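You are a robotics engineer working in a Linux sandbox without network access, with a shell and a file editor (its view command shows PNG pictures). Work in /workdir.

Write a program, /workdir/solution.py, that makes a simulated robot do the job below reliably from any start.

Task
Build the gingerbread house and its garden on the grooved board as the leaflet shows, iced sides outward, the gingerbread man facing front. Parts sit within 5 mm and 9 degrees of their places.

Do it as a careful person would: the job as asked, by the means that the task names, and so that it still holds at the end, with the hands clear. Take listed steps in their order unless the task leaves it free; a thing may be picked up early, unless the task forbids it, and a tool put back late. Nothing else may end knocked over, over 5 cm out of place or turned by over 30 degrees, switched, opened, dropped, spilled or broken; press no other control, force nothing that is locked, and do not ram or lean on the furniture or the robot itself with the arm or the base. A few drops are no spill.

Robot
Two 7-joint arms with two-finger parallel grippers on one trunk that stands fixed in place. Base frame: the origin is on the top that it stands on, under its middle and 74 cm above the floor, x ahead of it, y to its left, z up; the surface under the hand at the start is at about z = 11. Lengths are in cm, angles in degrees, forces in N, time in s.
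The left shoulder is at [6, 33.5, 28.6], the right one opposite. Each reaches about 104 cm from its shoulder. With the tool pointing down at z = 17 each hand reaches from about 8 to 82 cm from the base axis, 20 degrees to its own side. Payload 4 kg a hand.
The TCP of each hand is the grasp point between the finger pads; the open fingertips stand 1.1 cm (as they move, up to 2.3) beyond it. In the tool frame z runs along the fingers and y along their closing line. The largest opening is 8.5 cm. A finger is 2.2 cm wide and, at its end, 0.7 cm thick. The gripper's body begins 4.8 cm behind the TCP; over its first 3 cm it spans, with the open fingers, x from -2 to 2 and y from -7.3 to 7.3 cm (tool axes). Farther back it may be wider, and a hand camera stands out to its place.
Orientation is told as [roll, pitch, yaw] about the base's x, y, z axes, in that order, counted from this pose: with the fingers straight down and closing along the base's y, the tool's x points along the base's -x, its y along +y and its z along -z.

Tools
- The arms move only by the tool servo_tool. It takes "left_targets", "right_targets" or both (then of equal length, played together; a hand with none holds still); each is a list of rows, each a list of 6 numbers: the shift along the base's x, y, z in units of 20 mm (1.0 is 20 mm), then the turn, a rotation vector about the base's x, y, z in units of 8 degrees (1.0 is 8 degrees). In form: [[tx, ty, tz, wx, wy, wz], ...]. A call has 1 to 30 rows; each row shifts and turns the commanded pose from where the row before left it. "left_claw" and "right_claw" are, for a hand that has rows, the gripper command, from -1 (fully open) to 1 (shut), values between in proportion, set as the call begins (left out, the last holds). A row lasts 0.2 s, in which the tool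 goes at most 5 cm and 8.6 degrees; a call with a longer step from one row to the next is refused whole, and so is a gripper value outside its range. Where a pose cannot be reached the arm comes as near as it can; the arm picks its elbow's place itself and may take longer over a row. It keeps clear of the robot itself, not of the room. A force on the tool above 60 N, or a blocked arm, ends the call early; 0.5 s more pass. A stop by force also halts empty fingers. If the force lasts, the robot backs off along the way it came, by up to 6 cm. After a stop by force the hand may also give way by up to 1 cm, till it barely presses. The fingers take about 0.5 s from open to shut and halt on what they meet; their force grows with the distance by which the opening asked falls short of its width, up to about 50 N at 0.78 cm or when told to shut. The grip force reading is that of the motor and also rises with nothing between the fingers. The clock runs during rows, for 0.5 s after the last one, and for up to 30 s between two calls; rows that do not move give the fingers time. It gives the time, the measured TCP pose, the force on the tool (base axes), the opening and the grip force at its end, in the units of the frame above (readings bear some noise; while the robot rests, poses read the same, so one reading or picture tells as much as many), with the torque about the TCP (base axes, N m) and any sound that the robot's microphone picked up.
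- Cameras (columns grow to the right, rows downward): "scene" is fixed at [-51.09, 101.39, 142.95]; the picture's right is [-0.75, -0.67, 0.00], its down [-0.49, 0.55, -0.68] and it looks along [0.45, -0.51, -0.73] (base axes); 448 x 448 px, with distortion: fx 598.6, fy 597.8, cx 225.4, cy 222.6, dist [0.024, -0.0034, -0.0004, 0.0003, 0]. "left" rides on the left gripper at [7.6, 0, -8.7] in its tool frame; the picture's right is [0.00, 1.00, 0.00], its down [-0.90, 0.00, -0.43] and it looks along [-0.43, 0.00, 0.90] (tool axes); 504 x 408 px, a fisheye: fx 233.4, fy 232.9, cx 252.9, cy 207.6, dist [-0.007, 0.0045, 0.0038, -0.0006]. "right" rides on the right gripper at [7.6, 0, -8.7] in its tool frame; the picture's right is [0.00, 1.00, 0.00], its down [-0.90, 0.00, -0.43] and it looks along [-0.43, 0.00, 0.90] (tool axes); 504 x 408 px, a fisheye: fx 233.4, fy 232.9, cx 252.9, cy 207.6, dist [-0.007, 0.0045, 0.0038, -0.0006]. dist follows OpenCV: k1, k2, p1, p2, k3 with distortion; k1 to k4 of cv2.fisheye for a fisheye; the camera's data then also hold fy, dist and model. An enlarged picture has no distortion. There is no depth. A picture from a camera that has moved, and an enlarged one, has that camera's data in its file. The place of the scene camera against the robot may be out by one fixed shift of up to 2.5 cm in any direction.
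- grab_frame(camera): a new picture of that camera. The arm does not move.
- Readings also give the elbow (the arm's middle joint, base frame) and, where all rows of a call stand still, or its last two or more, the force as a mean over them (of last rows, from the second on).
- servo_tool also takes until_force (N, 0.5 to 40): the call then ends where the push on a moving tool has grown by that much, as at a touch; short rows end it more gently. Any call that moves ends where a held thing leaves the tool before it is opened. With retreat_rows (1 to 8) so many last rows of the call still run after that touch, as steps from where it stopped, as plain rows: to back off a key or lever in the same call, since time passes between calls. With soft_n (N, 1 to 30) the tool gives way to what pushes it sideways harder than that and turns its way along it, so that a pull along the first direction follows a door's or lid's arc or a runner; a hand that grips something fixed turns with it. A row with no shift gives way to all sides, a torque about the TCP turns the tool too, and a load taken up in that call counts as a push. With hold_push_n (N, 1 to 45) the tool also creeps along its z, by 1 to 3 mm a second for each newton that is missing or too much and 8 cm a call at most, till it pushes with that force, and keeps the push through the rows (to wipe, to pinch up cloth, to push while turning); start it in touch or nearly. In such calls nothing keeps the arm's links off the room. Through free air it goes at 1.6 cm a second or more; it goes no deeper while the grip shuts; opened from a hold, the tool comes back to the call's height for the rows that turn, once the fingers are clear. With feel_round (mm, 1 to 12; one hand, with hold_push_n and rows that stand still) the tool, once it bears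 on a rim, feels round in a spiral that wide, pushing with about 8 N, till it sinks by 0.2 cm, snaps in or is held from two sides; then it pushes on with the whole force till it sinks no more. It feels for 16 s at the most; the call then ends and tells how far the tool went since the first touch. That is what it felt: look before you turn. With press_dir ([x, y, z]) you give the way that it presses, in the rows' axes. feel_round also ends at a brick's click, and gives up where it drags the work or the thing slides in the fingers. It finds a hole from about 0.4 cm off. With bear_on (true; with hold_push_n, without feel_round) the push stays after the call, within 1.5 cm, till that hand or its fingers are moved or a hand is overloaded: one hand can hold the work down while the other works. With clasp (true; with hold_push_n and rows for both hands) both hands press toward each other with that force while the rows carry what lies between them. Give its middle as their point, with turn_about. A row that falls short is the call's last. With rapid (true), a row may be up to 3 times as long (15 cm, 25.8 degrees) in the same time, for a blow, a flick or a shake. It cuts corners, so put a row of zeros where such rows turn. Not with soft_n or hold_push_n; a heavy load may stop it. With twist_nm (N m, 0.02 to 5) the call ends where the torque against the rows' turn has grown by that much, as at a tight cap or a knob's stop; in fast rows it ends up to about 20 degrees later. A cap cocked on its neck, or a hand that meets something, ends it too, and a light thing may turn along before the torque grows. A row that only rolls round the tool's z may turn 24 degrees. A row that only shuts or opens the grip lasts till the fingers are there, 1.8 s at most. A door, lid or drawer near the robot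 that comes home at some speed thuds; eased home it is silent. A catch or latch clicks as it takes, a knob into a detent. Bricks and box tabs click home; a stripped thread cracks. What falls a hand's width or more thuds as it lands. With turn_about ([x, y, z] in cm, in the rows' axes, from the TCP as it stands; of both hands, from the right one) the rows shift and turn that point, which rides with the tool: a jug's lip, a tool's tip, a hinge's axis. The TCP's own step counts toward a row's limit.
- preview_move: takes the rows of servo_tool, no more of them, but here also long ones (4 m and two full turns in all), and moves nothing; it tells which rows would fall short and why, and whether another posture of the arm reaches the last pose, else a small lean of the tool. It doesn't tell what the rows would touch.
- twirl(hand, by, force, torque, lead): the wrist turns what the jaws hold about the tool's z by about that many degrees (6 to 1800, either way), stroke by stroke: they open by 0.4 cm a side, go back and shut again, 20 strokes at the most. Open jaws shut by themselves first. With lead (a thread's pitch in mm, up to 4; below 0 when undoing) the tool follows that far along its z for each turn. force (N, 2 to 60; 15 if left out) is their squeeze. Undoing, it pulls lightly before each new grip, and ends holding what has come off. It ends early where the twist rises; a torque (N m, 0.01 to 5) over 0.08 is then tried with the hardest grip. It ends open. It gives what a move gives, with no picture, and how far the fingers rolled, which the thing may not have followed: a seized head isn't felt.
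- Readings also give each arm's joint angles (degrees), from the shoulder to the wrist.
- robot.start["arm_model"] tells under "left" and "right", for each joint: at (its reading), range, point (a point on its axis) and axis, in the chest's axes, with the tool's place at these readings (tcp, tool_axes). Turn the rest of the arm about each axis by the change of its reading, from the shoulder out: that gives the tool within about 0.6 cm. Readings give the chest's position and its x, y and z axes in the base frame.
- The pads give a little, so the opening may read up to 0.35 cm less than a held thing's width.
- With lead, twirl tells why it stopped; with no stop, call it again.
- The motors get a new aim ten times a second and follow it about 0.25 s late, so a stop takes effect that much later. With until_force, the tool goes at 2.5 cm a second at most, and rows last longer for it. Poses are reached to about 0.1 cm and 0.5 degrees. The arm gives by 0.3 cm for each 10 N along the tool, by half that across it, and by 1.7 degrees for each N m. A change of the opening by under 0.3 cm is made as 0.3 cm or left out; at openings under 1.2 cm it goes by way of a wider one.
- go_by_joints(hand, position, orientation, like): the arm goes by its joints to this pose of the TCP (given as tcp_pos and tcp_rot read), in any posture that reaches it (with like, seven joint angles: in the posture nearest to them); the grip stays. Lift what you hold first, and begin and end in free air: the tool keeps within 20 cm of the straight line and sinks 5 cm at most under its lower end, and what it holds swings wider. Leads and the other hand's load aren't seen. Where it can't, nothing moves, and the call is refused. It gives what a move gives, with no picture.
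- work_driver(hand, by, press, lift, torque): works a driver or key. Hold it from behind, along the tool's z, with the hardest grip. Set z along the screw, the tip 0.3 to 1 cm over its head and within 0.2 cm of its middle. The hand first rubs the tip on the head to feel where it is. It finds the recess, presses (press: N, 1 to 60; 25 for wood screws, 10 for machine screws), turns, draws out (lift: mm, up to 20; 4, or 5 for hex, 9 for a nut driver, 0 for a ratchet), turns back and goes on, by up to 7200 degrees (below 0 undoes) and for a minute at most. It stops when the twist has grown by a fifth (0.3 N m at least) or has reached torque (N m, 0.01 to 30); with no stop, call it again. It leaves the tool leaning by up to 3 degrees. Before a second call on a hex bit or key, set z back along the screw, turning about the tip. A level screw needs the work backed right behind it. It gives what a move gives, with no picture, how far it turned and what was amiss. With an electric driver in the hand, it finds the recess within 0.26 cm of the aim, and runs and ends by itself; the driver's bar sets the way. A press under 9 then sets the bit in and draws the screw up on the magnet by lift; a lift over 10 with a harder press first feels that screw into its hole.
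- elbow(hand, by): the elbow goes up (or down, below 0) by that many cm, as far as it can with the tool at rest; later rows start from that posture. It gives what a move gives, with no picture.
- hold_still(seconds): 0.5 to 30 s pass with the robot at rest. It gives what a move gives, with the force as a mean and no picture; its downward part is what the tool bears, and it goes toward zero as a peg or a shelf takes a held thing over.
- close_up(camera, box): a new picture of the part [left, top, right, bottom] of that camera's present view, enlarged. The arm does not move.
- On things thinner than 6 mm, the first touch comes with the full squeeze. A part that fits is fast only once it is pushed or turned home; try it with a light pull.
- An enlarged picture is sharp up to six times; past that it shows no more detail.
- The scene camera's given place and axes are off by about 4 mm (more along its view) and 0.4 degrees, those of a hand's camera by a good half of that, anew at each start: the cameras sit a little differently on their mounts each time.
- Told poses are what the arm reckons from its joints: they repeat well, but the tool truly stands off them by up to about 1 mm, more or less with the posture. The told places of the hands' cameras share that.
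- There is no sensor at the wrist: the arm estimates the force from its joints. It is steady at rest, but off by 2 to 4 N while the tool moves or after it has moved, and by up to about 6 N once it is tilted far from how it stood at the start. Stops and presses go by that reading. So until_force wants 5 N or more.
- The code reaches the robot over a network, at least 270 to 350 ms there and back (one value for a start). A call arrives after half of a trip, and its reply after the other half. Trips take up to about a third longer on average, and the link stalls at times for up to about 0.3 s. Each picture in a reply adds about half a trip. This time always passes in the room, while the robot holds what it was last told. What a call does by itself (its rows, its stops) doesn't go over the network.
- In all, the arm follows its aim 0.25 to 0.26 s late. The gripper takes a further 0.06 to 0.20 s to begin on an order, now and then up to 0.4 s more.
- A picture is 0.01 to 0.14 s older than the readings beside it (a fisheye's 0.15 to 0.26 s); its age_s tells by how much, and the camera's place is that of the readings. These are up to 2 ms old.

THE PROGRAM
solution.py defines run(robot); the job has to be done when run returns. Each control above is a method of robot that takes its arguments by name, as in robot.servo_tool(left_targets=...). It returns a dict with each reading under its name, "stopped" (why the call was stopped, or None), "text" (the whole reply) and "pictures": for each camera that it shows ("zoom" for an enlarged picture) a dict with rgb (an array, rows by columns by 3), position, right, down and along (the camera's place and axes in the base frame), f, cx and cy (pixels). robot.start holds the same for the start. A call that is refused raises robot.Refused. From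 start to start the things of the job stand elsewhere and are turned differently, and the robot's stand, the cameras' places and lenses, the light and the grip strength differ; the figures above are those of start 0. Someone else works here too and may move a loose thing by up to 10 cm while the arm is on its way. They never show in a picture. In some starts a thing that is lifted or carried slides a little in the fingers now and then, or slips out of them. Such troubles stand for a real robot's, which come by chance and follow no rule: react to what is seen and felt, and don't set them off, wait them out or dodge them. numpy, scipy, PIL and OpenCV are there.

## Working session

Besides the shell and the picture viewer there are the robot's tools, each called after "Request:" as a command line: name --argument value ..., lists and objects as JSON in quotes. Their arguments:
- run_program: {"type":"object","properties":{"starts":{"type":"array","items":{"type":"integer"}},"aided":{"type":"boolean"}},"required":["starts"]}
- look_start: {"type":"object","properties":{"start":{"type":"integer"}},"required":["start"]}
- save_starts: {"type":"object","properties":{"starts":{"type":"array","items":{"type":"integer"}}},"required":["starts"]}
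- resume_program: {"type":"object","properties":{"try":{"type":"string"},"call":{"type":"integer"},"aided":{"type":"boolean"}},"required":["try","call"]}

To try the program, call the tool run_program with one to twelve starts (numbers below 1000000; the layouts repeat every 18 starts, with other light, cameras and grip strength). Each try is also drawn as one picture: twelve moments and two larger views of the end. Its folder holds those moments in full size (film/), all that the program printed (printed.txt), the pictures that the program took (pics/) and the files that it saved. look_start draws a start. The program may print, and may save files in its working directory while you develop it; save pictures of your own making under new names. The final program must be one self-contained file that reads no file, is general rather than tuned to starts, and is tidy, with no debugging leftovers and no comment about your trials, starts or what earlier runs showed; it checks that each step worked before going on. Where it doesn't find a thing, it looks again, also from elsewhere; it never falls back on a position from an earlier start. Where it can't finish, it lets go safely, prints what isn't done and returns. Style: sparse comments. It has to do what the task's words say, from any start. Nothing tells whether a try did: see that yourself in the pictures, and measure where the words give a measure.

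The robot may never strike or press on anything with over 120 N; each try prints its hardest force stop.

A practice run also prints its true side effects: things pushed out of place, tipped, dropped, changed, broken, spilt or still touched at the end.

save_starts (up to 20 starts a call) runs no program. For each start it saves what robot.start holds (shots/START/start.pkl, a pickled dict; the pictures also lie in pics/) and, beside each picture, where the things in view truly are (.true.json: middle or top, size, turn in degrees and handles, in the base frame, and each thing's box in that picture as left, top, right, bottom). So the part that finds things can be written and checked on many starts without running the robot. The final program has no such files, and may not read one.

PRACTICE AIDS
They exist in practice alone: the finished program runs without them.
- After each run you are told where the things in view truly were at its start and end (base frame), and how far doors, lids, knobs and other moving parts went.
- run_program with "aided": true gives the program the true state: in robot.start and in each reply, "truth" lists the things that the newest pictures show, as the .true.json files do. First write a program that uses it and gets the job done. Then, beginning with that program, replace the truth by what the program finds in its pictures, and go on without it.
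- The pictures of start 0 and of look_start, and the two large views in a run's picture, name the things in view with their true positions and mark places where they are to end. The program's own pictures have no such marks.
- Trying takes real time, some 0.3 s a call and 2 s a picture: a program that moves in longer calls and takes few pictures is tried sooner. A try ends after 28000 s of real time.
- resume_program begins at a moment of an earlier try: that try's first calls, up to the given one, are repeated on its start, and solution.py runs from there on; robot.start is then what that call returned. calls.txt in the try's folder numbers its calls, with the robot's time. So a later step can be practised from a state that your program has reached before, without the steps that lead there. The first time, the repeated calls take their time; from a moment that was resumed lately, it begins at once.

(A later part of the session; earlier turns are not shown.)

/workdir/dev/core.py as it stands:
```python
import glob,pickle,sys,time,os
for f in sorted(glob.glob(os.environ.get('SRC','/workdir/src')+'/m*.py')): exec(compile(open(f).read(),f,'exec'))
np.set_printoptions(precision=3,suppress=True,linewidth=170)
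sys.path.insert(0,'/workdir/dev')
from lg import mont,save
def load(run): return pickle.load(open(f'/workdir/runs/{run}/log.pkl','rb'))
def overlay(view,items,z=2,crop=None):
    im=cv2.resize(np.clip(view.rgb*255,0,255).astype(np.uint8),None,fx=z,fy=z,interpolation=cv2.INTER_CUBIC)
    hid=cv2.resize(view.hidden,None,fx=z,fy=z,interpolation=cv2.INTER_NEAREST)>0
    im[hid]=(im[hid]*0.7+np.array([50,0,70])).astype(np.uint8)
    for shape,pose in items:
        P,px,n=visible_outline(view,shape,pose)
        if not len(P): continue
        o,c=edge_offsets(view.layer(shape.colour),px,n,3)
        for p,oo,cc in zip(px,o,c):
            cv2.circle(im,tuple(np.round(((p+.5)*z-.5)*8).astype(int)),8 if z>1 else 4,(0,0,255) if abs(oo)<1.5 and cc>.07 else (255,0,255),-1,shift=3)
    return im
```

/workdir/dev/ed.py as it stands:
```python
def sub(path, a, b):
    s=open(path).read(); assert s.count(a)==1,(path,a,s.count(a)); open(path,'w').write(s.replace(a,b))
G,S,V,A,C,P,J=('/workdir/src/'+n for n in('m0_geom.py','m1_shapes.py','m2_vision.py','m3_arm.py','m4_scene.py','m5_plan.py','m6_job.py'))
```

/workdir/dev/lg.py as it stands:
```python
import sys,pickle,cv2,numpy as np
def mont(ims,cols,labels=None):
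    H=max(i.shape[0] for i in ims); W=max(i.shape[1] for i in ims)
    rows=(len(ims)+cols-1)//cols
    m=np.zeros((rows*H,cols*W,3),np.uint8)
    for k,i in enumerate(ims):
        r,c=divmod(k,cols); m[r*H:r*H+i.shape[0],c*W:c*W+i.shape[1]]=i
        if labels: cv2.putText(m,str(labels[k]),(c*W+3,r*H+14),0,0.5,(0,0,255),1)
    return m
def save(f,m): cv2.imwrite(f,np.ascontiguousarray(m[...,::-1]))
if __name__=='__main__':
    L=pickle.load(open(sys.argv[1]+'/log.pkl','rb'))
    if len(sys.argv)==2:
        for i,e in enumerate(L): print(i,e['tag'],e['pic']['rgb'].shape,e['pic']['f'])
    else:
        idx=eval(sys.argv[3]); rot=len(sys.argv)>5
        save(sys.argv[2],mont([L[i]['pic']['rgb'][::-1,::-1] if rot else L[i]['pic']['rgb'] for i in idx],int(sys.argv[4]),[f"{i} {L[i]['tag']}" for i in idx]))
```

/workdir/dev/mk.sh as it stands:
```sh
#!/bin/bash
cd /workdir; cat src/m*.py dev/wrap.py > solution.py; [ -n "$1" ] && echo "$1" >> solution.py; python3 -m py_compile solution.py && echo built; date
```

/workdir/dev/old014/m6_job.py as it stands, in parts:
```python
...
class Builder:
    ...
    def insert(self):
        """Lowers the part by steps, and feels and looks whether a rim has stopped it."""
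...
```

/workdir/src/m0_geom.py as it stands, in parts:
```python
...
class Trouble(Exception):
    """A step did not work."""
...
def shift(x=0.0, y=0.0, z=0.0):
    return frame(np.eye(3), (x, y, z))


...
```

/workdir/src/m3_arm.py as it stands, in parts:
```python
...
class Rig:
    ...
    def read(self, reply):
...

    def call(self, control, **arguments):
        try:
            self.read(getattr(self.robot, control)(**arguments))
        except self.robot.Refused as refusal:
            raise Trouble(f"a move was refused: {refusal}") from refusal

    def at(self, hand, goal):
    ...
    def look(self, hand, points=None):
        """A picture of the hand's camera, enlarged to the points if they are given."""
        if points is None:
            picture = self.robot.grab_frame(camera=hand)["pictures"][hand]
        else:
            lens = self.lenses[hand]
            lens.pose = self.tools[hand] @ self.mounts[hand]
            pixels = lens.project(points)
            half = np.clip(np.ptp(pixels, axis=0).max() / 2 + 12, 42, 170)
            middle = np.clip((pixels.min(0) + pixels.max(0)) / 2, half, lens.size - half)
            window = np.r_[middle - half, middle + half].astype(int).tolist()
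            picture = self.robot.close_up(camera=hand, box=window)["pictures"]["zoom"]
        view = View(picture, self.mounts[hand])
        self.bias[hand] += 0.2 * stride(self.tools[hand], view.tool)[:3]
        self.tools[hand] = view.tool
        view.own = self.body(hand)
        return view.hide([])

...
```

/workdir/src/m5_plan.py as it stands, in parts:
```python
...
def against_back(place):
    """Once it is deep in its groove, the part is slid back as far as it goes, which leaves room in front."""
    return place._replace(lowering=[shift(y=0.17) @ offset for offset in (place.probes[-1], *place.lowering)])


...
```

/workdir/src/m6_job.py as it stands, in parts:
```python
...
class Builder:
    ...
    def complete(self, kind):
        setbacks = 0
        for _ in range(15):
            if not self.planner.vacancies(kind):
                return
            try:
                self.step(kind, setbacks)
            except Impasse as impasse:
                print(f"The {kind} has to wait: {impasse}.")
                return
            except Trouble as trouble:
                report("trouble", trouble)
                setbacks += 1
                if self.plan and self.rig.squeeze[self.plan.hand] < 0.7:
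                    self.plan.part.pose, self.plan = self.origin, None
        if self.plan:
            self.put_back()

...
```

```bash
cd /workdir; ls runs/025_start66 runs/025_start66/film; head -c 1500 runs/025_start66/calls.txt; ls runs/025_start66/pics | head -12
```

```text
runs/025_start66:
calls.txt
film
film.png
log.pkl
notes.txt
pics
printed.txt
solution.py

runs/025_start66/film:
00_0s.png
01_46s.png
02_70s.png
03_105s.png
04_137s.png
05_193s.png
06_244s.png
07_338s.png
08_417s.png
09_572s.png
10_669s.png
11_760s.png
1 1.7 s servo_tool
2 10.9 s go_by_joints
3 20.0 s go_by_joints
4 21.7 s servo_tool
5 22.1 s grab_frame
6 22.6 s grab_frame
7 26.9 s servo_tool
8 27.2 s grab_frame
9 27.7 s grab_frame
10 33.8 s servo_tool
11 34.1 s grab_frame
12 34.6 s grab_frame
13 35.2 s close_up
14 35.7 s close_up
15 40.1 s servo_tool
16 40.5 s grab_frame
17 42.1 s servo_tool
18 42.5 s close_up
19 44.5 s servo_tool
20 46.2 s servo_tool
21 47.9 s servo_tool
22 52.1 s servo_tool
23 52.4 s grab_frame
24 52.9 s close_up
25 53.5 s close_up
26 58.9 s servo_tool
27 59.2 s grab_frame
28 59.8 s close_up
29 61.8 s servo_tool
30 63.5 s servo_tool
31 65.1 s servo_tool
32 68.7 s servo_tool
33 70.2 s servo_tool
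34 72.4 s servo_tool
35 72.8 s grab_frame
36 73.3 s close_up
37 74.8 s servo_tool
38 76.2 s servo_tool
39 78.0 s servo_tool
40 81.7 s servo_tool
41 82.0 s close_up
42 82.5 s close_up
43 87.3 s servo_tool
44 87.7 s grab_frame
45 89.5 s servo_tool
46 89.9 s close_up
47 92.1 s servo_tool
48 93.7 s servo_tool
49 95.5 s servo_tool
50 99.7 s servo_tool
51 100.2 s grab_frame
52 100.7 s close_up
53 104.3 s servo_tool
54 104.6 s grab_frame
55 105.2 s close_up
56 106.7 s servo_tool
57 107.0 s grab_frame
58 107.5 s close_up
59 109.0 s servo_tool
60 110.6 s servo_tool
61 111.9 s servo_tool
62 113.1 s servo_tool
63 113.5 s grab_frame
64 114.0 s close_up
65 115.7 s servo_tool
66 117.1 s servo_tool
67 118.9 s servo_tool
68 119.3 s grab_frame
69 119.7 s close_up
70 124.7 s servo_tool
71 125.0 s grab_frame
72 126.8 s servo_tool
73000_left.json
000_left.png
000_right.json
000_right.png
000_scene.json
000_scene.png
007_left.json
007_left.png
008_right.json
008_right.png
011_left.json
011_left.png
```

View /workdir/runs/025_start66/film.png

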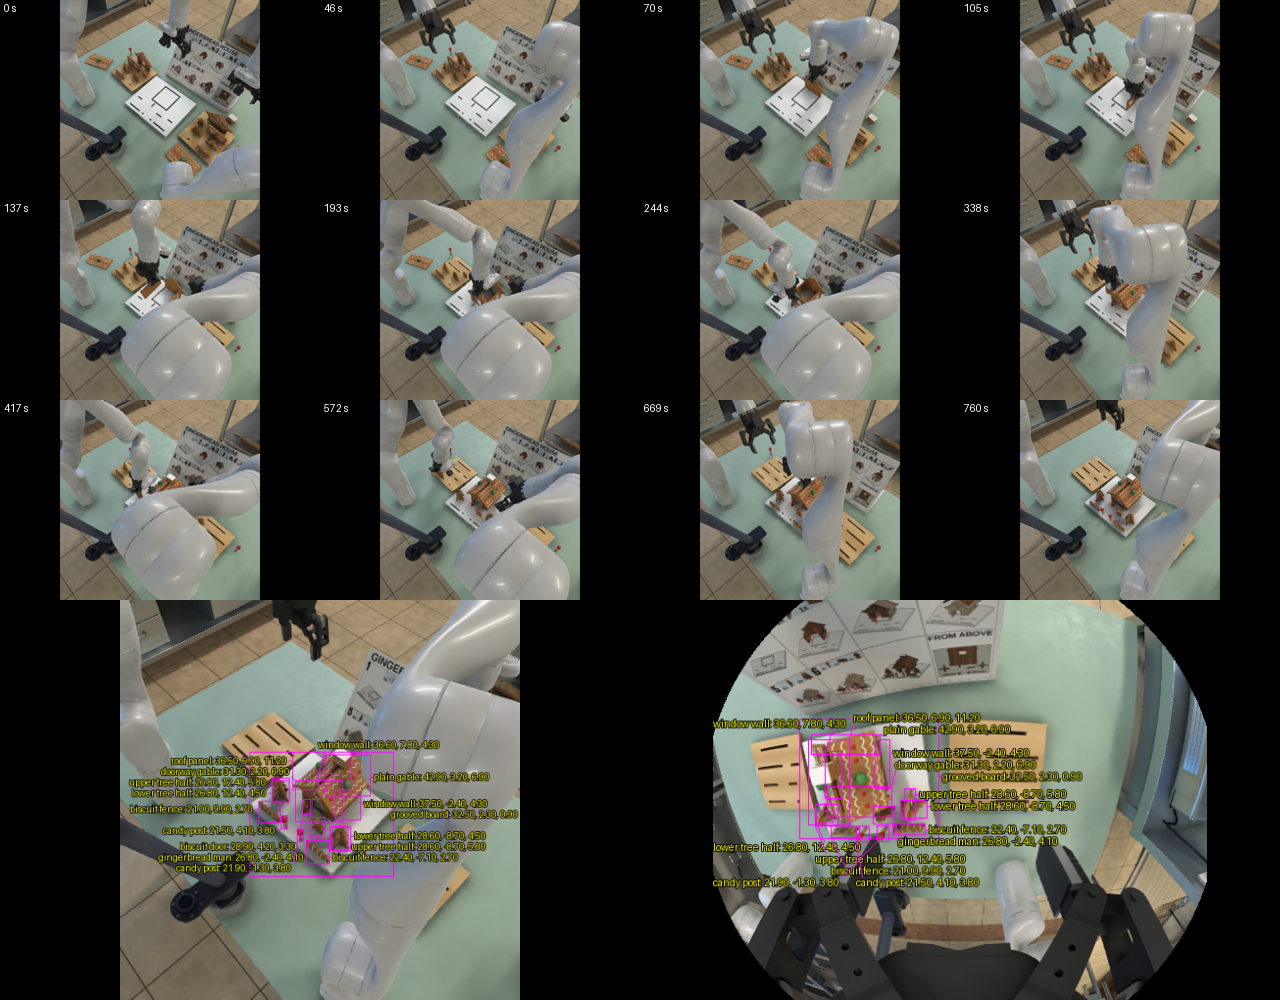

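```bash
cd /workdir; python3 - <<'E'
import sys; sys.path.insert(0,'dev')
import cv2,glob,os
from lg import mont,save
ims=[];names=[]
for st in (60,58,67,70):
    fs=sorted(glob.glob(f'runs/025_start{st}/pics/*.png'),key=lambda f:int(os.path.basename(f).split('_')[0]))
    for f in fs[-2:]:
        ims.append(cv2.resize(cv2.imread(f)[...,::-1],(500,500))); names.append(f'{st} {os.path.basename(f)}')
save('dev/a.png',mont(ims,4,names))
E
ls shots | head -3; ls dev/*.png
```

```text
0
1
10
dev/a.png
dev/a1.png
dev/b.png
dev/c.png
dev/m_left0.png
dev/m_left1.png
dev/m_right0.png
dev/m_right1.png
dev/m_scene0.png
dev/m_scene1.png
```

View /workdir/dev/a.png

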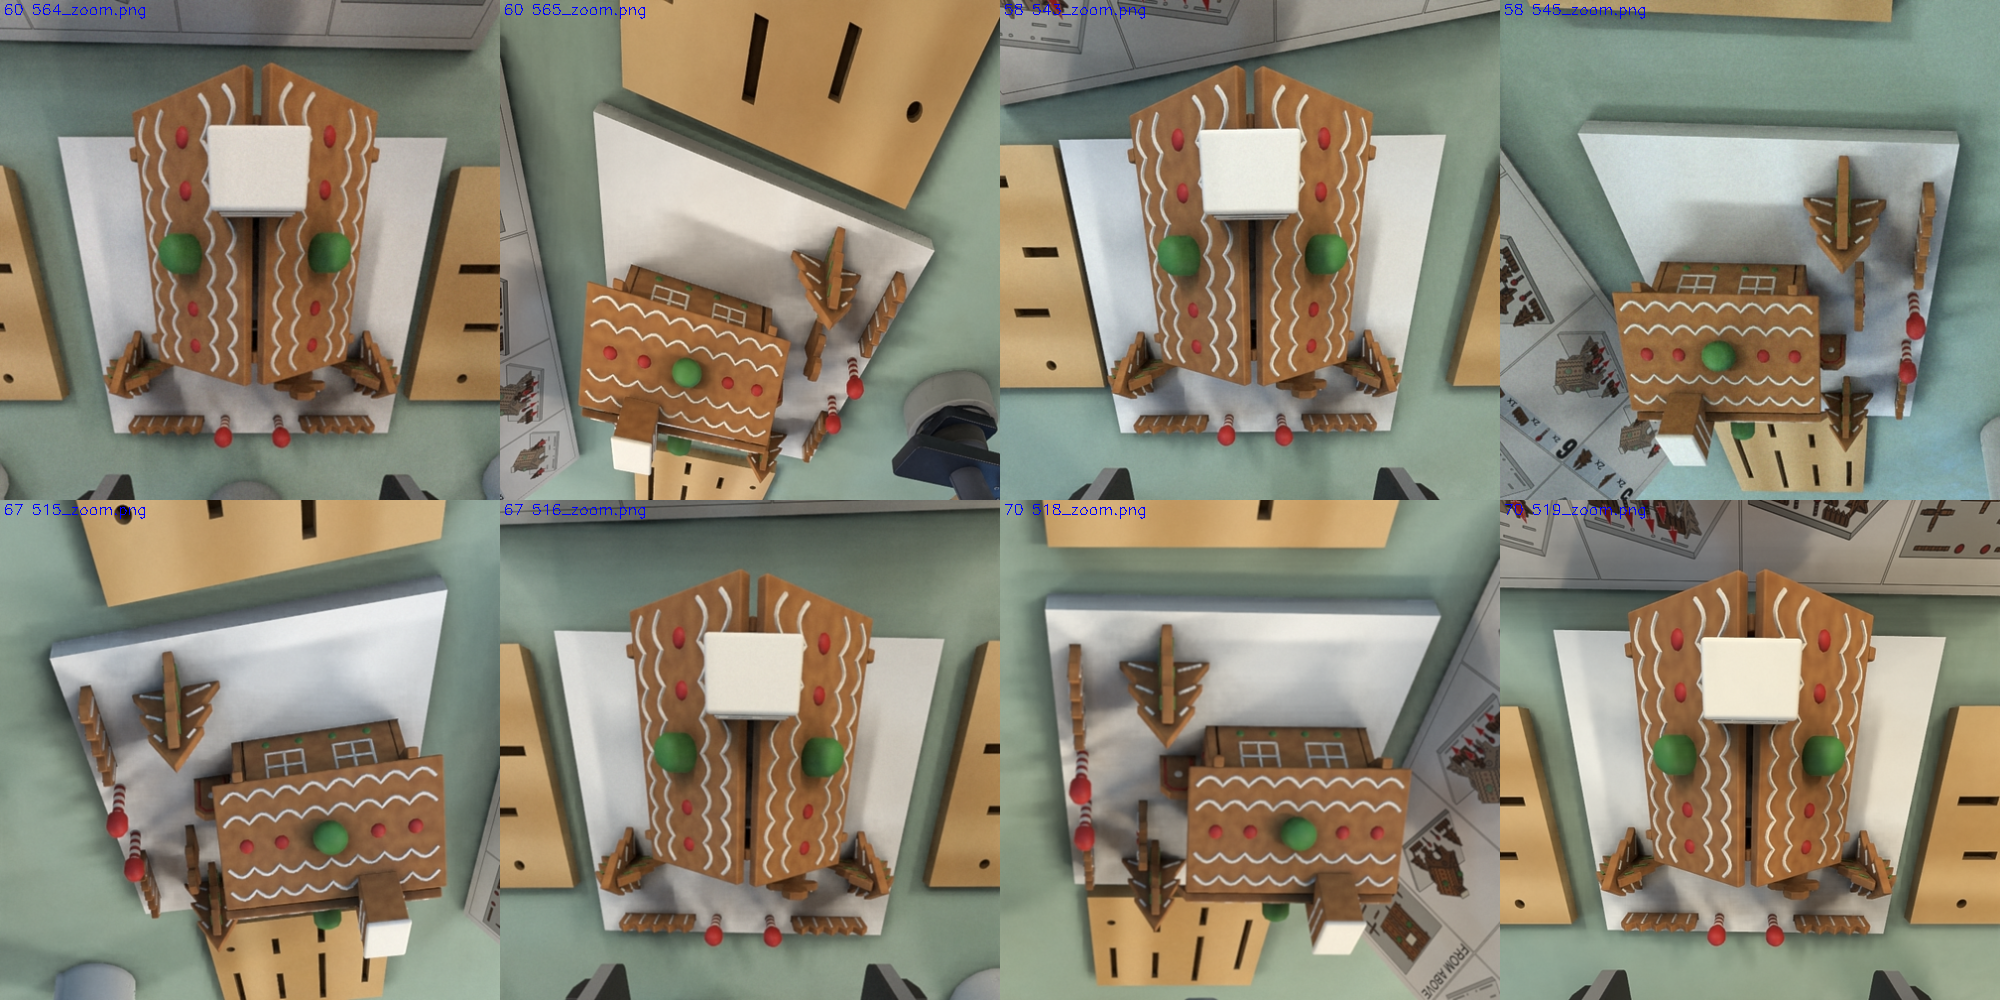

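```bash
cd /workdir/dev; python3 - <<'E'
from ed import *
sub(P,'shift(y=0.17) @ offset','shift(y=0.13) @ offset')
sub(A,'''    def call(self, control, **arguments):
        try:
            self.read(getattr(self.robot, control)(**arguments))
        except self.robot.Refused as refusal:
            raise Trouble(f"a move was refused: {refusal}") from refusal
''','''    def ask(self, control, **arguments):
        try:
            return getattr(self.robot, control)(**arguments)
        except self.robot.Refused as refusal:
            raise Trouble(f"{control} was refused: {refusal}") from refusal

    def call(self, control, **arguments):
        self.read(self.ask(control, **arguments))
''')
sub(A,'self.robot.grab_frame(camera=hand)','self.ask("grab_frame", camera=hand)')
sub(A,'self.robot.close_up(camera=hand, box=window)','self.ask("close_up", camera=hand, box=window)')
sub(J,'''                print(f"The {kind} has to wait: {impasse}.")
                return
''','''                print(f"The {kind} has to wait: {impasse}.")
                break
''')
E
cd ..; dev/mk.sh; mkdir -p dev/old026; cp src/m*.py dev/old026/; python3 dev/replay.py 025_start66 none 1 130 p | tail -3 | cut -c1-150
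```

```text
built
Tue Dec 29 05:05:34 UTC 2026
127 205s released doorway 150/179 (0.03 0.07 -0.15)(0.4 0.0 -0.0) sd(0.02 0.03 0.04) T doorway g(-0.07 0.05 0.18) y0 t0
127 205s plan == door left g(0.5 -0.0 5.6) z(-0.14 0.00 -0.99) at (38 22) to (-2.2 -3.4) j(61 31 41 82 -21 75 -19)
129 211s again (-0.22 0.01 -0.00)(0.0 0.0 -0.1) T biscuit d(0.12 0.06 0.05) y0 t0
```

Request:
run_program --starts '[57,59,62,63,65,69,78,79,86,89,85,82]' --aided true

```text
start 57: the program ran to its end; ended at 742 s after 459 calls; force stops 0; side effects: none; picture: runs/026_start57/film.png
truly, at the start (base frame, cm): grooved board middle [33.6, 9.2, 0.9], turned -88.0 degrees; doorway gable middle [43.5, 38.5, 6.7], turned -90.0 degrees; plain gable middle [43.5, -16.5, 6.7], turned -90.0 degrees; biscuit door middle [38.5, 31.7, 3.1], turned -90.0 degrees; gingerbread man middle [38.5, -10.3, 3.9], turned -90.0 degrees; window wall middle [38.5, 41.7, 4.1], turned -90.0 degrees; lower tree half middle [33.5, 33.9, 4.3], turned -90.0 degrees; upper tree half middle [33.5, 43.1, 4.4], turned -90.0 degrees; biscuit fence middle [28.5, 42.5, 2.5], turned -90.0 degrees; candy post middle [45.9, 28.2, 3.2], turned -32.0 degrees; window wall middle [38.5, -19.7, 4.1], turned -90.0 degrees; lower tree half middle [33.5, -11.9, 4.3], turned -90.0 degrees; upper tree half middle [33.5, -21.1, 4.4], turned -90.0 degrees; biscuit fence middle [28.5, -20.5, 2.5], turned -90.0 degrees; candy post middle [55.7, -16.7, 3.2], turned -8.0 degrees; roof panel middle [33.7, 59.6, 1.3], turned 75.0 degrees
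truly, at the end (base frame, cm): grooved board middle [33.5, 9.2, 0.9], turned -88.0 degrees; doorway gable middle [32.4, 9.1, 6.9], turned -88.0 degrees; plain gable middle [43.7, 9.5, 6.9], turned 92.0 degrees; biscuit door middle [30.1, 11.2, 3.3], turned -178.0 degrees; gingerbread man middle [27.7, 4.8, 4.1], turned -87.0 degrees; window wall middle [37.8, 14.4, 4.3], turned -178.0 degrees; lower tree half middle [28.4, 19.6, 4.5], turned -88.0 degrees; upper tree half middle [28.4, 19.6, 5.8], turned -178.0 degrees; biscuit fence middle [22.5, 17.3, 2.7], turned 92.0 degrees; candy post middle [22.7, 11.5, 3.8], turned -88.0 degrees; window wall middle [38.3, 4.2, 4.3], turned 2.0 degrees; lower tree half middle [29.1, -1.6, 4.5], turned -88.0 degrees; upper tree half middle [29.1, -1.6, 5.8], turned -178.0 degrees; biscuit fence middle [23.0, 0.3, 2.7], turned -88.0 degrees; candy post middle [22.9, 6.1, 3.8], turned 54.0 degrees; roof panel middle [38.0, 13.6, 11.2], turned 92.0 degrees
The house and its garden are built.
placed 17

start 59: the program ran to its end; ended at 743 s after 466 calls; force stops 0; side effects: none; picture: runs/026_start59/film.png
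truly, at the start (base frame, cm): grooved board middle [32.6, 12.4, 0.9], turned -84.0 degrees; doorway gable middle [43.5, 38.5, 6.7], turned -90.0 degrees; plain gable middle [43.5, -16.5, 6.7], turned -90.0 degrees; biscuit door middle [38.5, 31.7, 3.1], turned -90.0 degrees; gingerbread man middle [38.5, -10.3, 3.9], turned -90.0 degrees; window wall middle [38.5, 41.7, 4.1], turned -90.0 degrees; lower tree half middle [33.5, 33.9, 4.3], turned -90.0 degrees; upper tree half middle [33.5, 43.1, 4.4], turned -90.0 degrees; biscuit fence middle [28.5, 42.5, 2.5], turned -90.0 degrees; candy post middle [42.4, 48.9, 3.2], turned -118.0 degrees; window wall middle [38.5, -19.7, 4.1], turned -90.0 degrees; lower tree half middle [33.5, -11.9, 4.3], turned -90.0 degrees; upper tree half middle [33.5, -21.1, 4.4], turned -90.0 degrees; biscuit fence middle [28.5, -20.5, 2.5], turned -90.0 degrees; candy post middle [14.5, -14.1, 3.2], turned -88.0 degrees; roof panel middle [39.2, 61.2, 1.3], turned 44.0 degrees
truly, at the end (base frame, cm): grooved board middle [32.6, 12.4, 0.9], turned -84.0 degrees; doorway gable middle [31.5, 12.2, 6.9], turned -84.0 degrees; plain gable middle [42.7, 13.3, 6.9], turned 96.0 degrees; biscuit door middle [29.0, 14.2, 3.3], turned -174.0 degrees; gingerbread man middle [27.0, 7.6, 4.1], turned -84.0 degrees; window wall middle [36.5, 17.9, 4.3], turned -174.0 degrees; lower tree half middle [26.8, 22.5, 4.5], turned -84.0 degrees; upper tree half middle [26.8, 22.5, 5.8], turned -174.0 degrees; biscuit fence middle [21.1, 19.8, 2.7], turned 96.0 degrees; candy post middle [21.6, 14.0, 3.8], turned 156.0 degrees; window wall middle [37.6, 7.7, 4.3], turned 6.0 degrees; lower tree half middle [28.8, 1.3, 4.5], turned -84.0 degrees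; upper tree half middle [28.8, 1.4, 5.8], turned -174.0 degrees; biscuit fence middle [22.6, 2.8, 2.7], turned -84.0 degrees; candy post middle [22.1, 8.7, 3.8], turned -111.0 degrees; roof panel middle [36.7, 17.1, 11.2], turned -84.0 degrees
The house and its garden are built.
placed 17

start 62: the program ran to its end; ended at 763 s after 461 calls; force stops 0; side effects: none; picture: runs/026_start62/film.png
truly, at the start (base frame, cm): grooved board middle [33.6, 8.8, 0.9], turned -90.0 degrees; doorway gable middle [43.5, 38.5, 6.7], turned -90.0 degrees; plain gable middle [43.5, -16.5, 6.7], turned -90.0 degrees; biscuit door middle [38.5, 31.7, 3.1], turned -90.0 degrees; gingerbread man middle [38.5, -10.3, 3.9], turned -90.0 degrees; window wall middle [38.5, 41.7, 4.1], turned -90.0 degrees; lower tree half middle [33.5, 33.9, 4.3], turned -90.0 degrees; upper tree half middle [33.5, 43.1, 4.4], turned -90.0 degrees; biscuit fence middle [28.5, 42.5, 2.5], turned -90.0 degrees; candy post middle [15.4, 39.8, 3.2], turned 168.0 degrees; window wall middle [38.5, -19.7, 4.1], turned -90.0 degrees; lower tree half middle [33.5, -11.9, 4.3], turned -90.0 degrees; upper tree half middle [33.5, -21.1, 4.4], turned -90.0 degrees; biscuit fence middle [28.5, -20.5, 2.5], turned -90.0 degrees; candy post middle [21.4, -9.0, 3.2], turned 32.0 degrees; roof panel middle [27.4, 60.8, 1.3], turned -65.0 degrees
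truly, at the end (base frame, cm): grooved board middle [33.6, 8.8, 0.9], turned -90.0 degrees; doorway gable middle [32.5, 8.8, 6.9], turned -89.0 degrees; plain gable middle [43.8, 8.9, 6.9], turned 90.0 degrees; biscuit door middle [30.2, 11.0, 3.3], turned -180.0 degrees; gingerbread man middle [27.7, 4.6, 4.1], turned -89.0 degrees; window wall middle [38.2, 14.0, 4.3], turned -179.0 degrees; lower tree half middle [28.8, 19.4, 4.5], turned -90.0 degrees; upper tree half middle [28.8, 19.4, 5.8], turned -180.0 degrees; biscuit fence middle [22.8, 17.3, 2.7], turned 90.0 degrees; candy post middle [22.8, 11.5, 3.8], turned 17.0 degrees; window wall middle [38.3, 3.7, 4.3], turned 0.0 degrees; lower tree half middle [28.9, -1.8, 4.5], turned -90.0 degrees; upper tree half middle [28.9, -1.8, 5.8], turned -180.0 degrees; biscuit fence middle [22.9, 0.2, 2.7], turned -90.0 degrees; candy post middle [22.9, 6.1, 3.8], turned 33.0 degrees; roof panel middle [38.2, 13.1, 11.2], turned -90.0 degrees
The house and its garden are built.
placed 17

start 63: the program ran to its end; ended at 731 s after 456 calls; force stops 0; side effects: none; picture: runs/026_start63/film.png
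truly, at the start (base frame, cm): grooved board middle [37.5, 11.2, 0.9], turned -94.0 degrees; doorway gable middle [43.5, 38.5, 6.7], turned -90.0 degrees; plain gable middle [43.5, -16.5, 6.7], turned -90.0 degrees; biscuit door middle [38.5, 31.7, 3.1], turned -90.0 degrees; gingerbread man middle [38.5, -10.3, 3.9], turned -90.0 degrees; window wall middle [38.5, 41.7, 4.1], turned -90.0 degrees; lower tree half middle [33.5, 33.9, 4.3], turned -90.0 degrees; upper tree half middle [33.5, 43.1, 4.4], turned -90.0 degrees; biscuit fence middle [28.5, 42.5, 2.5], turned -90.0 degrees; candy post middle [53.0, 41.1, 3.2], turned 45.0 degrees; window wall middle [38.5, -19.7, 4.1], turned -90.0 degrees; lower tree half middle [33.5, -11.9, 4.3], turned -90.0 degrees; upper tree half middle [33.5, -21.1, 4.4], turned -90.0 degrees; biscuit fence middle [28.5, -20.5, 2.5], turned -90.0 degrees; candy post middle [47.3, -7.2, 3.2], turned 42.0 degrees; roof panel middle [14.4, 48.8, 1.3], turned 145.0 degrees
truly, at the end (base frame, cm): grooved board middle [37.5, 11.2, 0.9], turned -94.0 degrees; doorway gable middle [36.3, 11.3, 6.9], turned -94.0 degrees; plain gable middle [47.6, 10.5, 6.9], turned 86.0 degrees; biscuit door middle [34.2, 13.6, 3.3], turned 176.0 degrees; gingerbread man middle [31.2, 7.4, 4.1], turned -94.0 degrees; window wall middle [42.4, 16.0, 4.3], turned 176.0 degrees; lower tree half middle [33.4, 22.1, 4.5], turned -94.0 degrees; upper tree half middle [33.3, 22.1, 5.8], turned 176.0 degrees; biscuit fence middle [27.2, 20.4, 2.7], turned 86.0 degrees; candy post middle [26.9, 14.6, 3.8], turned -18.0 degrees; window wall middle [41.7, 5.7, 4.3], turned -4.0 degrees; lower tree half middle [32.0, 0.9, 4.5], turned -94.0 degrees; upper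 tree half middle [32.0, 0.9, 5.8], turned 176.0 degrees; biscuit fence middle [26.1, 3.4, 2.7], turned -94.0 degrees; candy post middle [26.5, 9.2, 3.8], turned 67.0 degrees; roof panel middle [42.3, 15.2, 11.2], turned 86.0 degrees
The house and its garden are built.
placed 17

start 65: the program ran to its end; ended at 771 s after 459 calls; force stops 0; side effects: none; picture: runs/026_start65/film.png
truly, at the start (base frame, cm): grooved board middle [37.4, 6.7, 0.9], turned -97.0 degrees; doorway gable middle [43.5, 33.5, 6.7], turned -90.0 degrees; plain gable middle [43.5, -21.5, 6.7], turned -90.0 degrees; biscuit door middle [38.5, 26.7, 3.1], turned -90.0 degrees; gingerbread man middle [38.5, -15.3, 3.9], turned -90.0 degrees; window wall middle [38.5, 36.7, 4.1], turned -90.0 degrees; lower tree half middle [33.5, 28.9, 4.3], turned -90.0 degrees; upper tree half middle [33.5, 38.1, 4.4], turned -90.0 degrees; biscuit fence middle [28.5, 37.5, 2.5], turned -90.0 degrees; candy post middle [50.5, 37.4, 3.2], turned 50.0 degrees; window wall middle [38.5, -24.7, 4.1], turned -90.0 degrees; lower tree half middle [33.5, -16.9, 4.3], turned -90.0 degrees; upper tree half middle [33.5, -26.1, 4.4], turned -90.0 degrees; biscuit fence middle [28.5, -25.5, 2.5], turned -90.0 degrees; candy post middle [43.1, -34.5, 3.2], turned 72.0 degrees; roof panel middle [21.0, 53.2, 1.3], turned 104.0 degrees
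truly, at the end (base frame, cm): grooved board middle [37.4, 6.7, 0.9], turned -97.0 degrees; doorway gable middle [36.3, 6.8, 6.9], turned -97.0 degrees; plain gable middle [47.5, 5.4, 6.9], turned 83.0 degrees; biscuit door middle [34.3, 9.3, 3.3], turned 173.0 degrees; gingerbread man middle [30.9, 3.2, 4.1], turned -97.0 degrees; window wall middle [42.6, 11.2, 4.3], turned 173.0 degrees; lower tree half middle [33.9, 17.7, 4.5], turned -97.0 degrees; upper tree half middle [33.8, 17.7, 5.8], turned 173.0 degrees; biscuit fence middle [27.7, 16.4, 2.7], turned 83.0 degrees; candy post middle [27.0, 10.6, 3.8], turned 13.0 degrees; window wall middle [41.3, 1.0, 4.3], turned -7.0 degrees; lower tree half middle [31.4, -3.3, 4.5], turned -97.0 degrees; upper tree half middle [31.4, -3.3, 5.8], turned 173.0 degrees; biscuit fence middle [25.7, -0.6, 2.7], turned -97.0 degrees; candy post middle [26.4, 5.2, 3.8], turned 126.0 degrees; roof panel middle [42.4, 10.4, 11.2], turned 83.0 degrees
The house and its garden are built.
placed 17

start 69: the program ran to its end; ended at 790 s after 468 calls; force stops 0; side effects: none; picture: runs/026_start69/film.png
truly, at the start (base frame, cm): grooved board middle [33.3, 16.3, 0.9], turned -93.0 degrees; doorway gable middle [38.5, 43.5, 6.7], turned -90.0 degrees; plain gable middle [38.5, -11.5, 6.7], turned -90.0 degrees; biscuit door middle [33.5, 36.7, 3.1], turned -90.0 degrees; gingerbread man middle [33.5, -5.3, 3.9], turned -90.0 degrees; window wall middle [33.5, 46.7, 4.1], turned -90.0 degrees; lower tree half middle [28.5, 38.9, 4.3], turned -90.0 degrees; upper tree half middle [28.5, 48.1, 4.4], turned -90.0 degrees; biscuit fence middle [23.5, 47.5, 2.5], turned -90.0 degrees; candy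 post middle [19.4, 59.4, 3.2], turned -174.0 degrees; window wall middle [33.5, -14.7, 4.1], turned -90.0 degrees; lower tree half middle [28.5, -6.9, 4.3], turned -90.0 degrees; upper tree half middle [28.5, -16.1, 4.4], turned -90.0 degrees; biscuit fence middle [23.5, -15.5, 2.5], turned -90.0 degrees; candy post middle [9.0, 19.0, 3.2], turned -46.0 degrees; roof panel middle [6.2, 47.5, 1.3], turned 155.0 degrees
truly, at the end (base frame, cm): grooved board middle [33.3, 16.3, 0.9], turned -93.0 degrees; doorway gable middle [32.1, 16.3, 6.9], turned -93.0 degrees; plain gable middle [43.4, 15.7, 6.9], turned 87.0 degrees; biscuit door middle [30.0, 18.6, 3.3], turned 177.0 degrees; gingerbread man middle [27.0, 12.3, 4.1], turned -93.0 degrees; window wall middle [38.0, 21.2, 4.3], turned 177.0 degrees; lower tree half middle [29.0, 27.1, 4.5], turned 87.0 degrees; upper tree half middle [29.0, 27.1, 5.8], turned 177.0 degrees; biscuit fence middle [22.9, 25.3, 2.7], turned 87.0 degrees; candy post middle [22.6, 19.5, 3.8], turned 64.0 degrees; window wall middle [37.6, 10.9, 4.3], turned -3.0 degrees; lower tree half middle [28.0, 6.0, 4.5], turned -93.0 degrees; upper tree half middle [28.0, 5.9, 5.8], turned 177.0 degrees; biscuit fence middle [22.1, 8.3, 2.7], turned -93.0 degrees; candy post middle [22.3, 14.1, 3.8], turned -20.0 degrees; roof panel middle [38.0, 20.3, 11.2], turned 87.0 degrees
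The house and its garden are built.
placed 17

start 78: the program ran to its end; ended at 814 s after 474 calls; force stops 0; side effects: none; picture: runs/026_start78/film.png
truly, at the start (base frame, cm): grooved board middle [25.0, -0.6, 0.9], turned -90.0 degrees; doorway gable middle [33.5, 28.5, 6.7], turned -90.0 degrees; plain gable middle [33.5, -26.5, 6.7], turned -90.0 degrees; biscuit door middle [28.5, 21.7, 3.1], turned -90.0 degrees; gingerbread man middle [28.5, -20.3, 3.9], turned -90.0 degrees; window wall middle [28.5, 31.7, 4.1], turned -90.0 degrees; lower tree half middle [23.5, 23.9, 4.3], turned -90.0 degrees; upper tree half middle [23.5, 33.1, 4.4], turned -90.0 degrees; biscuit fence middle [18.5, 32.5, 2.5], turned -90.0 degrees; candy post middle [37.3, 24.1, 3.2], turned 34.0 degrees; window wall middle [28.5, -29.7, 4.1], turned -90.0 degrees; lower tree half middle [23.5, -21.9, 4.3], turned -90.0 degrees; upper tree half middle [23.5, -31.1, 4.4], turned -90.0 degrees; biscuit fence middle [18.5, -30.5, 2.5], turned -90.0 degrees; candy post middle [55.6, -36.1, 3.2], turned 45.0 degrees; roof panel middle [11.2, 47.3, 1.3], turned -120.0 degrees
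truly, at the end (base frame, cm): grooved board middle [25.0, -0.6, 0.9], turned -90.0 degrees; doorway gable middle [23.8, -0.6, 6.9], turned -90.0 degrees; plain gable middle [35.2, -0.6, 6.9], turned 90.0 degrees; biscuit door middle [21.6, 1.6, 3.3], turned -180.0 degrees; gingerbread man middle [19.0, -4.7, 4.1], turned -90.0 degrees; window wall middle [29.5, 4.6, 4.3], turned -180.0 degrees; lower tree half middle [20.2, 10.0, 4.5], turned -90.0 degrees; upper tree half middle [20.2, -11.1, 5.8], turned 0.0 degrees; biscuit fence middle [14.2, -9.1, 2.7], turned 90.0 degrees; candy post middle [14.2, 2.1, 3.8], turned 34.0 degrees; window wall middle [29.6, -5.7, 4.3], turned 0.0 degrees; lower tree half middle [20.2, -11.2, 4.5], turned -90.0 degrees; upper tree half middle [20.2, 10.0, 5.8], turned 180.0 degrees; biscuit fence middle [14.2, 8.0, 2.7], turned 90.0 degrees; candy post middle [14.2, -3.3, 3.8], turned 165.0 degrees; roof panel middle [29.6, 3.7, 11.2], turned 90.0 degrees
The house and its garden are built.
placed 17

start 79: the program ran to its end; ended at 1031 s after 579 calls; force stops 0; side effects: none; picture: runs/026_start79/film.png
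truly, at the start (base frame, cm): grooved board middle [21.3, -6.1, 0.9], turned -89.0 degrees; doorway gable middle [28.5, 23.5, 6.7], turned -90.0 degrees; plain gable middle [28.5, -31.5, 6.7], turned -90.0 degrees; biscuit door middle [23.5, 16.7, 3.1], turned -90.0 degrees; gingerbread man middle [23.5, -25.3, 3.9], turned -90.0 degrees; window wall middle [23.5, 26.7, 4.1], turned -90.0 degrees; lower tree half middle [18.5, 18.9, 4.3], turned -90.0 degrees; upper tree half middle [18.5, 28.1, 4.4], turned -90.0 degrees; biscuit fence middle [13.5, 27.5, 2.5], turned -90.0 degrees; window wall middle [23.5, -34.7, 4.1], turned -90.0 degrees; lower tree half middle [18.5, -26.9, 4.3], turned -90.0 degrees; upper tree half middle [18.5, -36.1, 4.4], turned -90.0 degrees; biscuit fence middle [13.5, -35.5, 2.5], turned -90.0 degrees; candy post middle [34.3, -25.0, 3.2], turned 109.0 degrees; roof panel middle [32.8, 43.2, 1.3], turned 102.0 degrees; roof panel middle [42.4, -47.8, 1.3], turned -85.0 degrees
truly, at the end (base frame, cm): grooved board middle [21.3, -6.1, 0.9], turned -89.0 degrees; doorway gable middle [20.1, -6.1, 6.9], turned -89.0 degrees; plain gable middle [31.5, -5.9, 6.9], turned 91.0 degrees; biscuit door middle [17.8, -4.0, 3.3], turned -178.0 degrees; gingerbread man middle [15.4, -10.4, 4.1], turned -89.0 degrees; window wall middle [26.0, -11.1, 4.3], turned 2.0 degrees; lower tree half middle [16.2, 4.4, 4.5], turned -89.0 degrees; upper tree half middle [16.8, -16.8, 5.8], turned 1.0 degrees; biscuit fence middle [10.3, 2.2, 2.7], turned 91.0 degrees; candy post middle [10.4, -3.6, 3.8], turned 169.0 degrees; lower tree half middle [16.7, -16.8, 4.5], turned -88.0 degrees; upper tree half middle [16.2, 4.4, 5.8], turned -178.0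 degrees; biscuit fence middle [10.6, -14.9, 2.7], turned -89.0 degrees; candy post middle [10.5, -9.0, 3.8], turned 171.0 degrees; roof panel middle [25.9, -10.3, 11.2], turned -89.0 degrees; roof panel middle [25.6, -1.7, 11.2], turned 91.0 degrees
The house and its garden are built.
placed 17

start 86: the program ran to its end; ended at 921 s after 533 calls; force stops 0; side effects: none; picture: runs/026_start86/film.png
truly, at the start (base frame, cm): grooved board middle [21.2, -4.8, 0.9], turned -88.0 degrees; doorway gable middle [28.5, 23.5, 6.7], turned -90.0 degrees; plain gable middle [28.5, -31.5, 6.7], turned -90.0 degrees; biscuit door middle [23.5, 16.7, 3.1], turned -90.0 degrees; gingerbread man middle [23.5, -25.3, 3.9], turned -90.0 degrees; window wall middle [23.5, 26.7, 4.1], turned -90.0 degrees; lower tree half middle [18.5, 18.9, 4.3], turned -90.0 degrees; upper tree half middle [18.5, 28.1, 4.4], turned -90.0 degrees; biscuit fence middle [13.5, 27.5, 2.5], turned -90.0 degrees; candy post middle [20.9, 12.7, 3.2], turned 96.0 degrees; window wall middle [23.5, -34.7, 4.1], turned -90.0 degrees; lower tree half middle [18.5, -26.9, 4.3], turned -90.0 degrees; upper tree half middle [18.5, -36.1, 4.4], turned -90.0 degrees; biscuit fence middle [13.5, -35.5, 2.5], turned -90.0 degrees; candy post middle [28.9, -42.1, 3.2], turned 132.0 degrees; roof panel middle [21.1, 45.4, 1.3], turned -112.0 degrees
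truly, at the end (base frame, cm): grooved board middle [21.2, -4.8, 0.9], turned -88.0 degrees; doorway gable middle [20.0, -4.9, 6.9], turned -88.0 degrees; plain gable middle [31.4, -4.5, 6.9], turned 92.0 degrees; biscuit door middle [17.7, -2.7, 3.3], turned -178.0 degrees; gingerbread man middle [15.4, -9.2, 4.1], turned -88.0 degrees; window wall middle [26.0, -9.8, 4.3], turned 2.0 degrees; lower tree half middle [16.1, 5.6, 4.5], turned -88.0 degrees; upper tree half middle [16.7, -15.6, 5.8], turned 1.0 degrees; biscuit fence middle [10.1, 3.3, 2.7], turned 92.0 degrees; candy post middle [10.3, -2.5, 3.8], turned 157.0 degrees; lower tree half middle [16.8, -15.6, 4.5], turned -88.0 degrees; upper tree half middle [16.1, 5.6, 5.8], turned -178.0 degrees; biscuit fence middle [10.7, -13.7, 2.7], turned -88.0 degrees; candy post middle [10.5, -7.9, 3.8], turned -106.0 degrees; roof panel middle [25.5, -0.4, 11.2], turned -88.0 degrees; roof panel middle [26.1, -9.0, 11.2], turned -88.0 degrees
The house and its garden are built.
placed 17

start 89: the program ran to its end; ended at 804 s after 468 calls; force stops 0; side effects: none; picture: runs/026_start89/film.png
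truly, at the start (base frame, cm): grooved board middle [32.3, 5.1, 0.9], turned -96.0 degrees; doorway gable middle [38.5, 33.5, 6.7], turned -90.0 degrees; plain gable middle [38.5, -21.5, 6.7], turned -90.0 degrees; biscuit door middle [33.5, 26.7, 3.1], turned -90.0 degrees; gingerbread man middle [33.5, -15.3, 3.9], turned -90.0 degrees; window wall middle [33.5, 36.7, 4.1], turned -90.0 degrees; lower tree half middle [28.5, 28.9, 4.3], turned -90.0 degrees; upper tree half middle [28.5, 38.1, 4.4], turned -90.0 degrees; biscuit fence middle [23.5, 37.5, 2.5], turned -90.0 degrees; candy post middle [51.3, 35.7, 3.2], turned 56.0 degrees; window wall middle [33.5, -24.7, 4.1], turned -90.0 degrees; lower tree half middle [28.5, -16.9, 4.3], turned -90.0 degrees; upper tree half middle [28.5, -26.1, 4.4], turned -90.0 degrees; biscuit fence middle [23.5, -25.5, 2.5], turned -90.0 degrees; candy post middle [15.7, -10.6, 3.2], turned -159.0 degrees; roof panel middle [43.6, 54.2, 1.3], turned 46.0 degrees
truly, at the end (base frame, cm): grooved board middle [32.3, 5.1, 0.9], turned -96.0 degrees; doorway gable middle [31.1, 5.2, 6.9], turned -96.0 degrees; plain gable middle [42.4, 4.1, 6.9], turned 85.0 degrees; biscuit door middle [29.1, 7.7, 3.3], turned 175.0 degrees; gingerbread man middle [25.9, 1.6, 4.1], turned -95.0 degrees; window wall middle [37.3, 9.8, 4.3], turned 174.0 degrees; lower tree half middle [28.6, 16.2, 4.5], turned -96.0 degrees; upper tree half middle [28.6, 16.1, 5.8], turned 173.0 degrees; biscuit fence middle [22.4, 14.7, 2.7], turned 85.0 degrees; candy post middle [21.8, 8.9, 3.8], turned -9.0 degrees; window wall middle [36.4, -0.4, 4.3], turned -6.0 degrees; lower tree half middle [26.5, -4.9, 4.5], turned -96.0 degrees; upper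 tree half middle [26.5, -4.9, 5.8], turned 175.0 degrees; biscuit fence middle [20.8, -2.3, 2.7], turned -96.0 degrees; candy post middle [21.3, 3.4, 3.8], turned -165.0 degrees; roof panel middle [37.2, 8.9, 11.2], turned -95.0 degrees
The house and its garden are built.
placed 17

start 85: the program ran to its end; ended at 833 s after 499 calls; force stops 0; side effects: none; picture: runs/026_start85/film.png
truly, at the start (base frame, cm): grooved board middle [28.7, -3.5, 0.9], turned -91.0 degrees; doorway gable middle [38.5, 23.5, 6.7], turned -90.0 degrees; plain gable middle [38.5, -31.5, 6.7], turned -90.0 degrees; biscuit door middle [33.5, 16.7, 3.1], turned -90.0 degrees; gingerbread man middle [33.5, -25.3, 3.9], turned -90.0 degrees; window wall middle [33.5, 26.7, 4.1], turned -90.0 degrees; lower tree half middle [28.5, 18.9, 4.3], turned -90.0 degrees; upper tree half middle [28.5, 28.1, 4.4], turned -90.0 degrees; biscuit fence middle [23.5, 27.5, 2.5], turned -90.0 degrees; candy post middle [44.6, 9.1, 3.2], turned -26.0 degrees; window wall middle [33.5, -34.7, 4.1], turned -90.0 degrees; lower tree half middle [28.5, -26.9, 4.3], turned -90.0 degrees; upper tree half middle [28.5, -36.1, 4.4], turned -90.0 degrees; biscuit fence middle [23.5, -35.5, 2.5], turned -90.0 degrees; candy post middle [20.6, -53.5, 3.2], turned -99.0 degrees; roof panel middle [20.8, 43.7, 1.3], turned 158.0 degrees
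truly, at the end (base frame, cm): grooved board middle [28.7, -3.5, 0.9], turned -91.0 degrees; doorway gable middle [27.5, -3.5, 6.9], turned -91.0 degrees; plain gable middle [38.9, -3.7, 6.9], turned 89.0 degrees; biscuit door middle [25.4, -1.2, 3.3], turned 179.0 degrees; gingerbread man middle [22.6, -7.6, 4.1], turned -91.0 degrees; window wall middle [33.4, 1.5, 4.3], turned 179.0 degrees; lower tree half middle [24.1, 7.2, 4.5], turned -91.0 degrees; upper tree half middle [24.1, 7.2, 5.8], turned -1.0 degrees; biscuit fence middle [18.1, 5.3, 2.7], turned -91.0 degrees; candy post middle [17.9, -0.6, 3.8], turned -55.0 degrees; lower tree half middle [23.7, -14.0, 4.5], turned -91.0 degrees; upper tree half middle [23.7, -14.0, 5.8], turned -1.0 degrees; biscuit fence middle [17.7, -11.8, 2.7], turned -91.0 degrees; candy post middle [17.8, -5.9, 3.8], turned -10.0 degrees; roof panel middle [33.2, -7.9, 11.2], turned -91.0 degrees; roof panel middle [33.3, 0.7, 11.2], turned -91.0 degrees
The house and its garden are built.
placed 17

start 82: the program ran to its end; ended at 771 s after 465 calls; force stops 0; side effects: none; picture: runs/026_start82/film.png
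truly, at the start (base frame, cm): grooved board middle [32.7, 0.8, 0.9], turned -95.0 degrees; doorway gable middle [38.5, 28.5, 6.7], turned -90.0 degrees; plain gable middle [38.5, -26.5, 6.7], turned -90.0 degrees; biscuit door middle [33.5, 21.7, 3.1], turned -90.0 degrees; gingerbread man middle [33.5, -20.3, 3.9], turned -90.0 degrees; window wall middle [33.5, 31.7, 4.1], turned -90.0 degrees; lower tree half middle [28.5, 23.9, 4.3], turned -90.0 degrees; upper tree half middle [28.5, 33.1, 4.4], turned -90.0 degrees; biscuit fence middle [23.5, 32.5, 2.5], turned -90.0 degrees; candy post middle [42.3, 21.9, 3.2], turned -157.0 degrees; window wall middle [33.5, -29.7, 4.1], turned -90.0 degrees; lower tree half middle [28.5, -21.9, 4.3], turned -90.0 degrees; upper tree half middle [28.5, -31.1, 4.4], turned -90.0 degrees; biscuit fence middle [23.5, -30.5, 2.5], turned -90.0 degrees; candy post middle [11.8, -13.0, 3.2], turned -120.0 degrees; roof panel middle [33.4, 47.0, 1.3], turned -111.0 degrees
truly, at the end (base frame, cm): grooved board middle [32.7, 0.8, 0.9], turned -95.0 degrees; doorway gable middle [31.5, 0.9, 6.9], turned -95.0 degrees; plain gable middle [42.8, -0.1, 6.9], turned 85.0 degrees; biscuit door middle [29.5, 3.3, 3.3], turned 175.0 degrees; gingerbread man middle [26.3, -2.9, 4.1], turned -95.0 degrees; window wall middle [37.6, 5.5, 4.3], turned 175.0 degrees; lower tree half middle [28.8, 11.8, 4.5], turned -95.0 degrees; upper tree half middle [27.0, -9.4, 5.8], turned 175.0 degrees; biscuit fence middle [22.6, 10.2, 2.7], turned -95.0 degrees; candy post middle [22.1, 4.4, 3.8], turned 168.0 degrees; window wall middle [36.8, -4.7, 4.3], turned -5.0 degrees; lower tree half middle [27.0, -9.4, 4.5], turned -95.0 degrees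; upper tree half middle [28.7, 11.8, 5.8], turned 174.0 degrees; biscuit fence middle [21.2, -6.8, 2.7], turned -95.0 degrees; candy post middle [21.7, -1.0, 3.8], turned -126.0 degrees; roof panel middle [37.4, 4.7, 11.2], turned -95.0 degrees
The house and its garden are built.
placed 17
```

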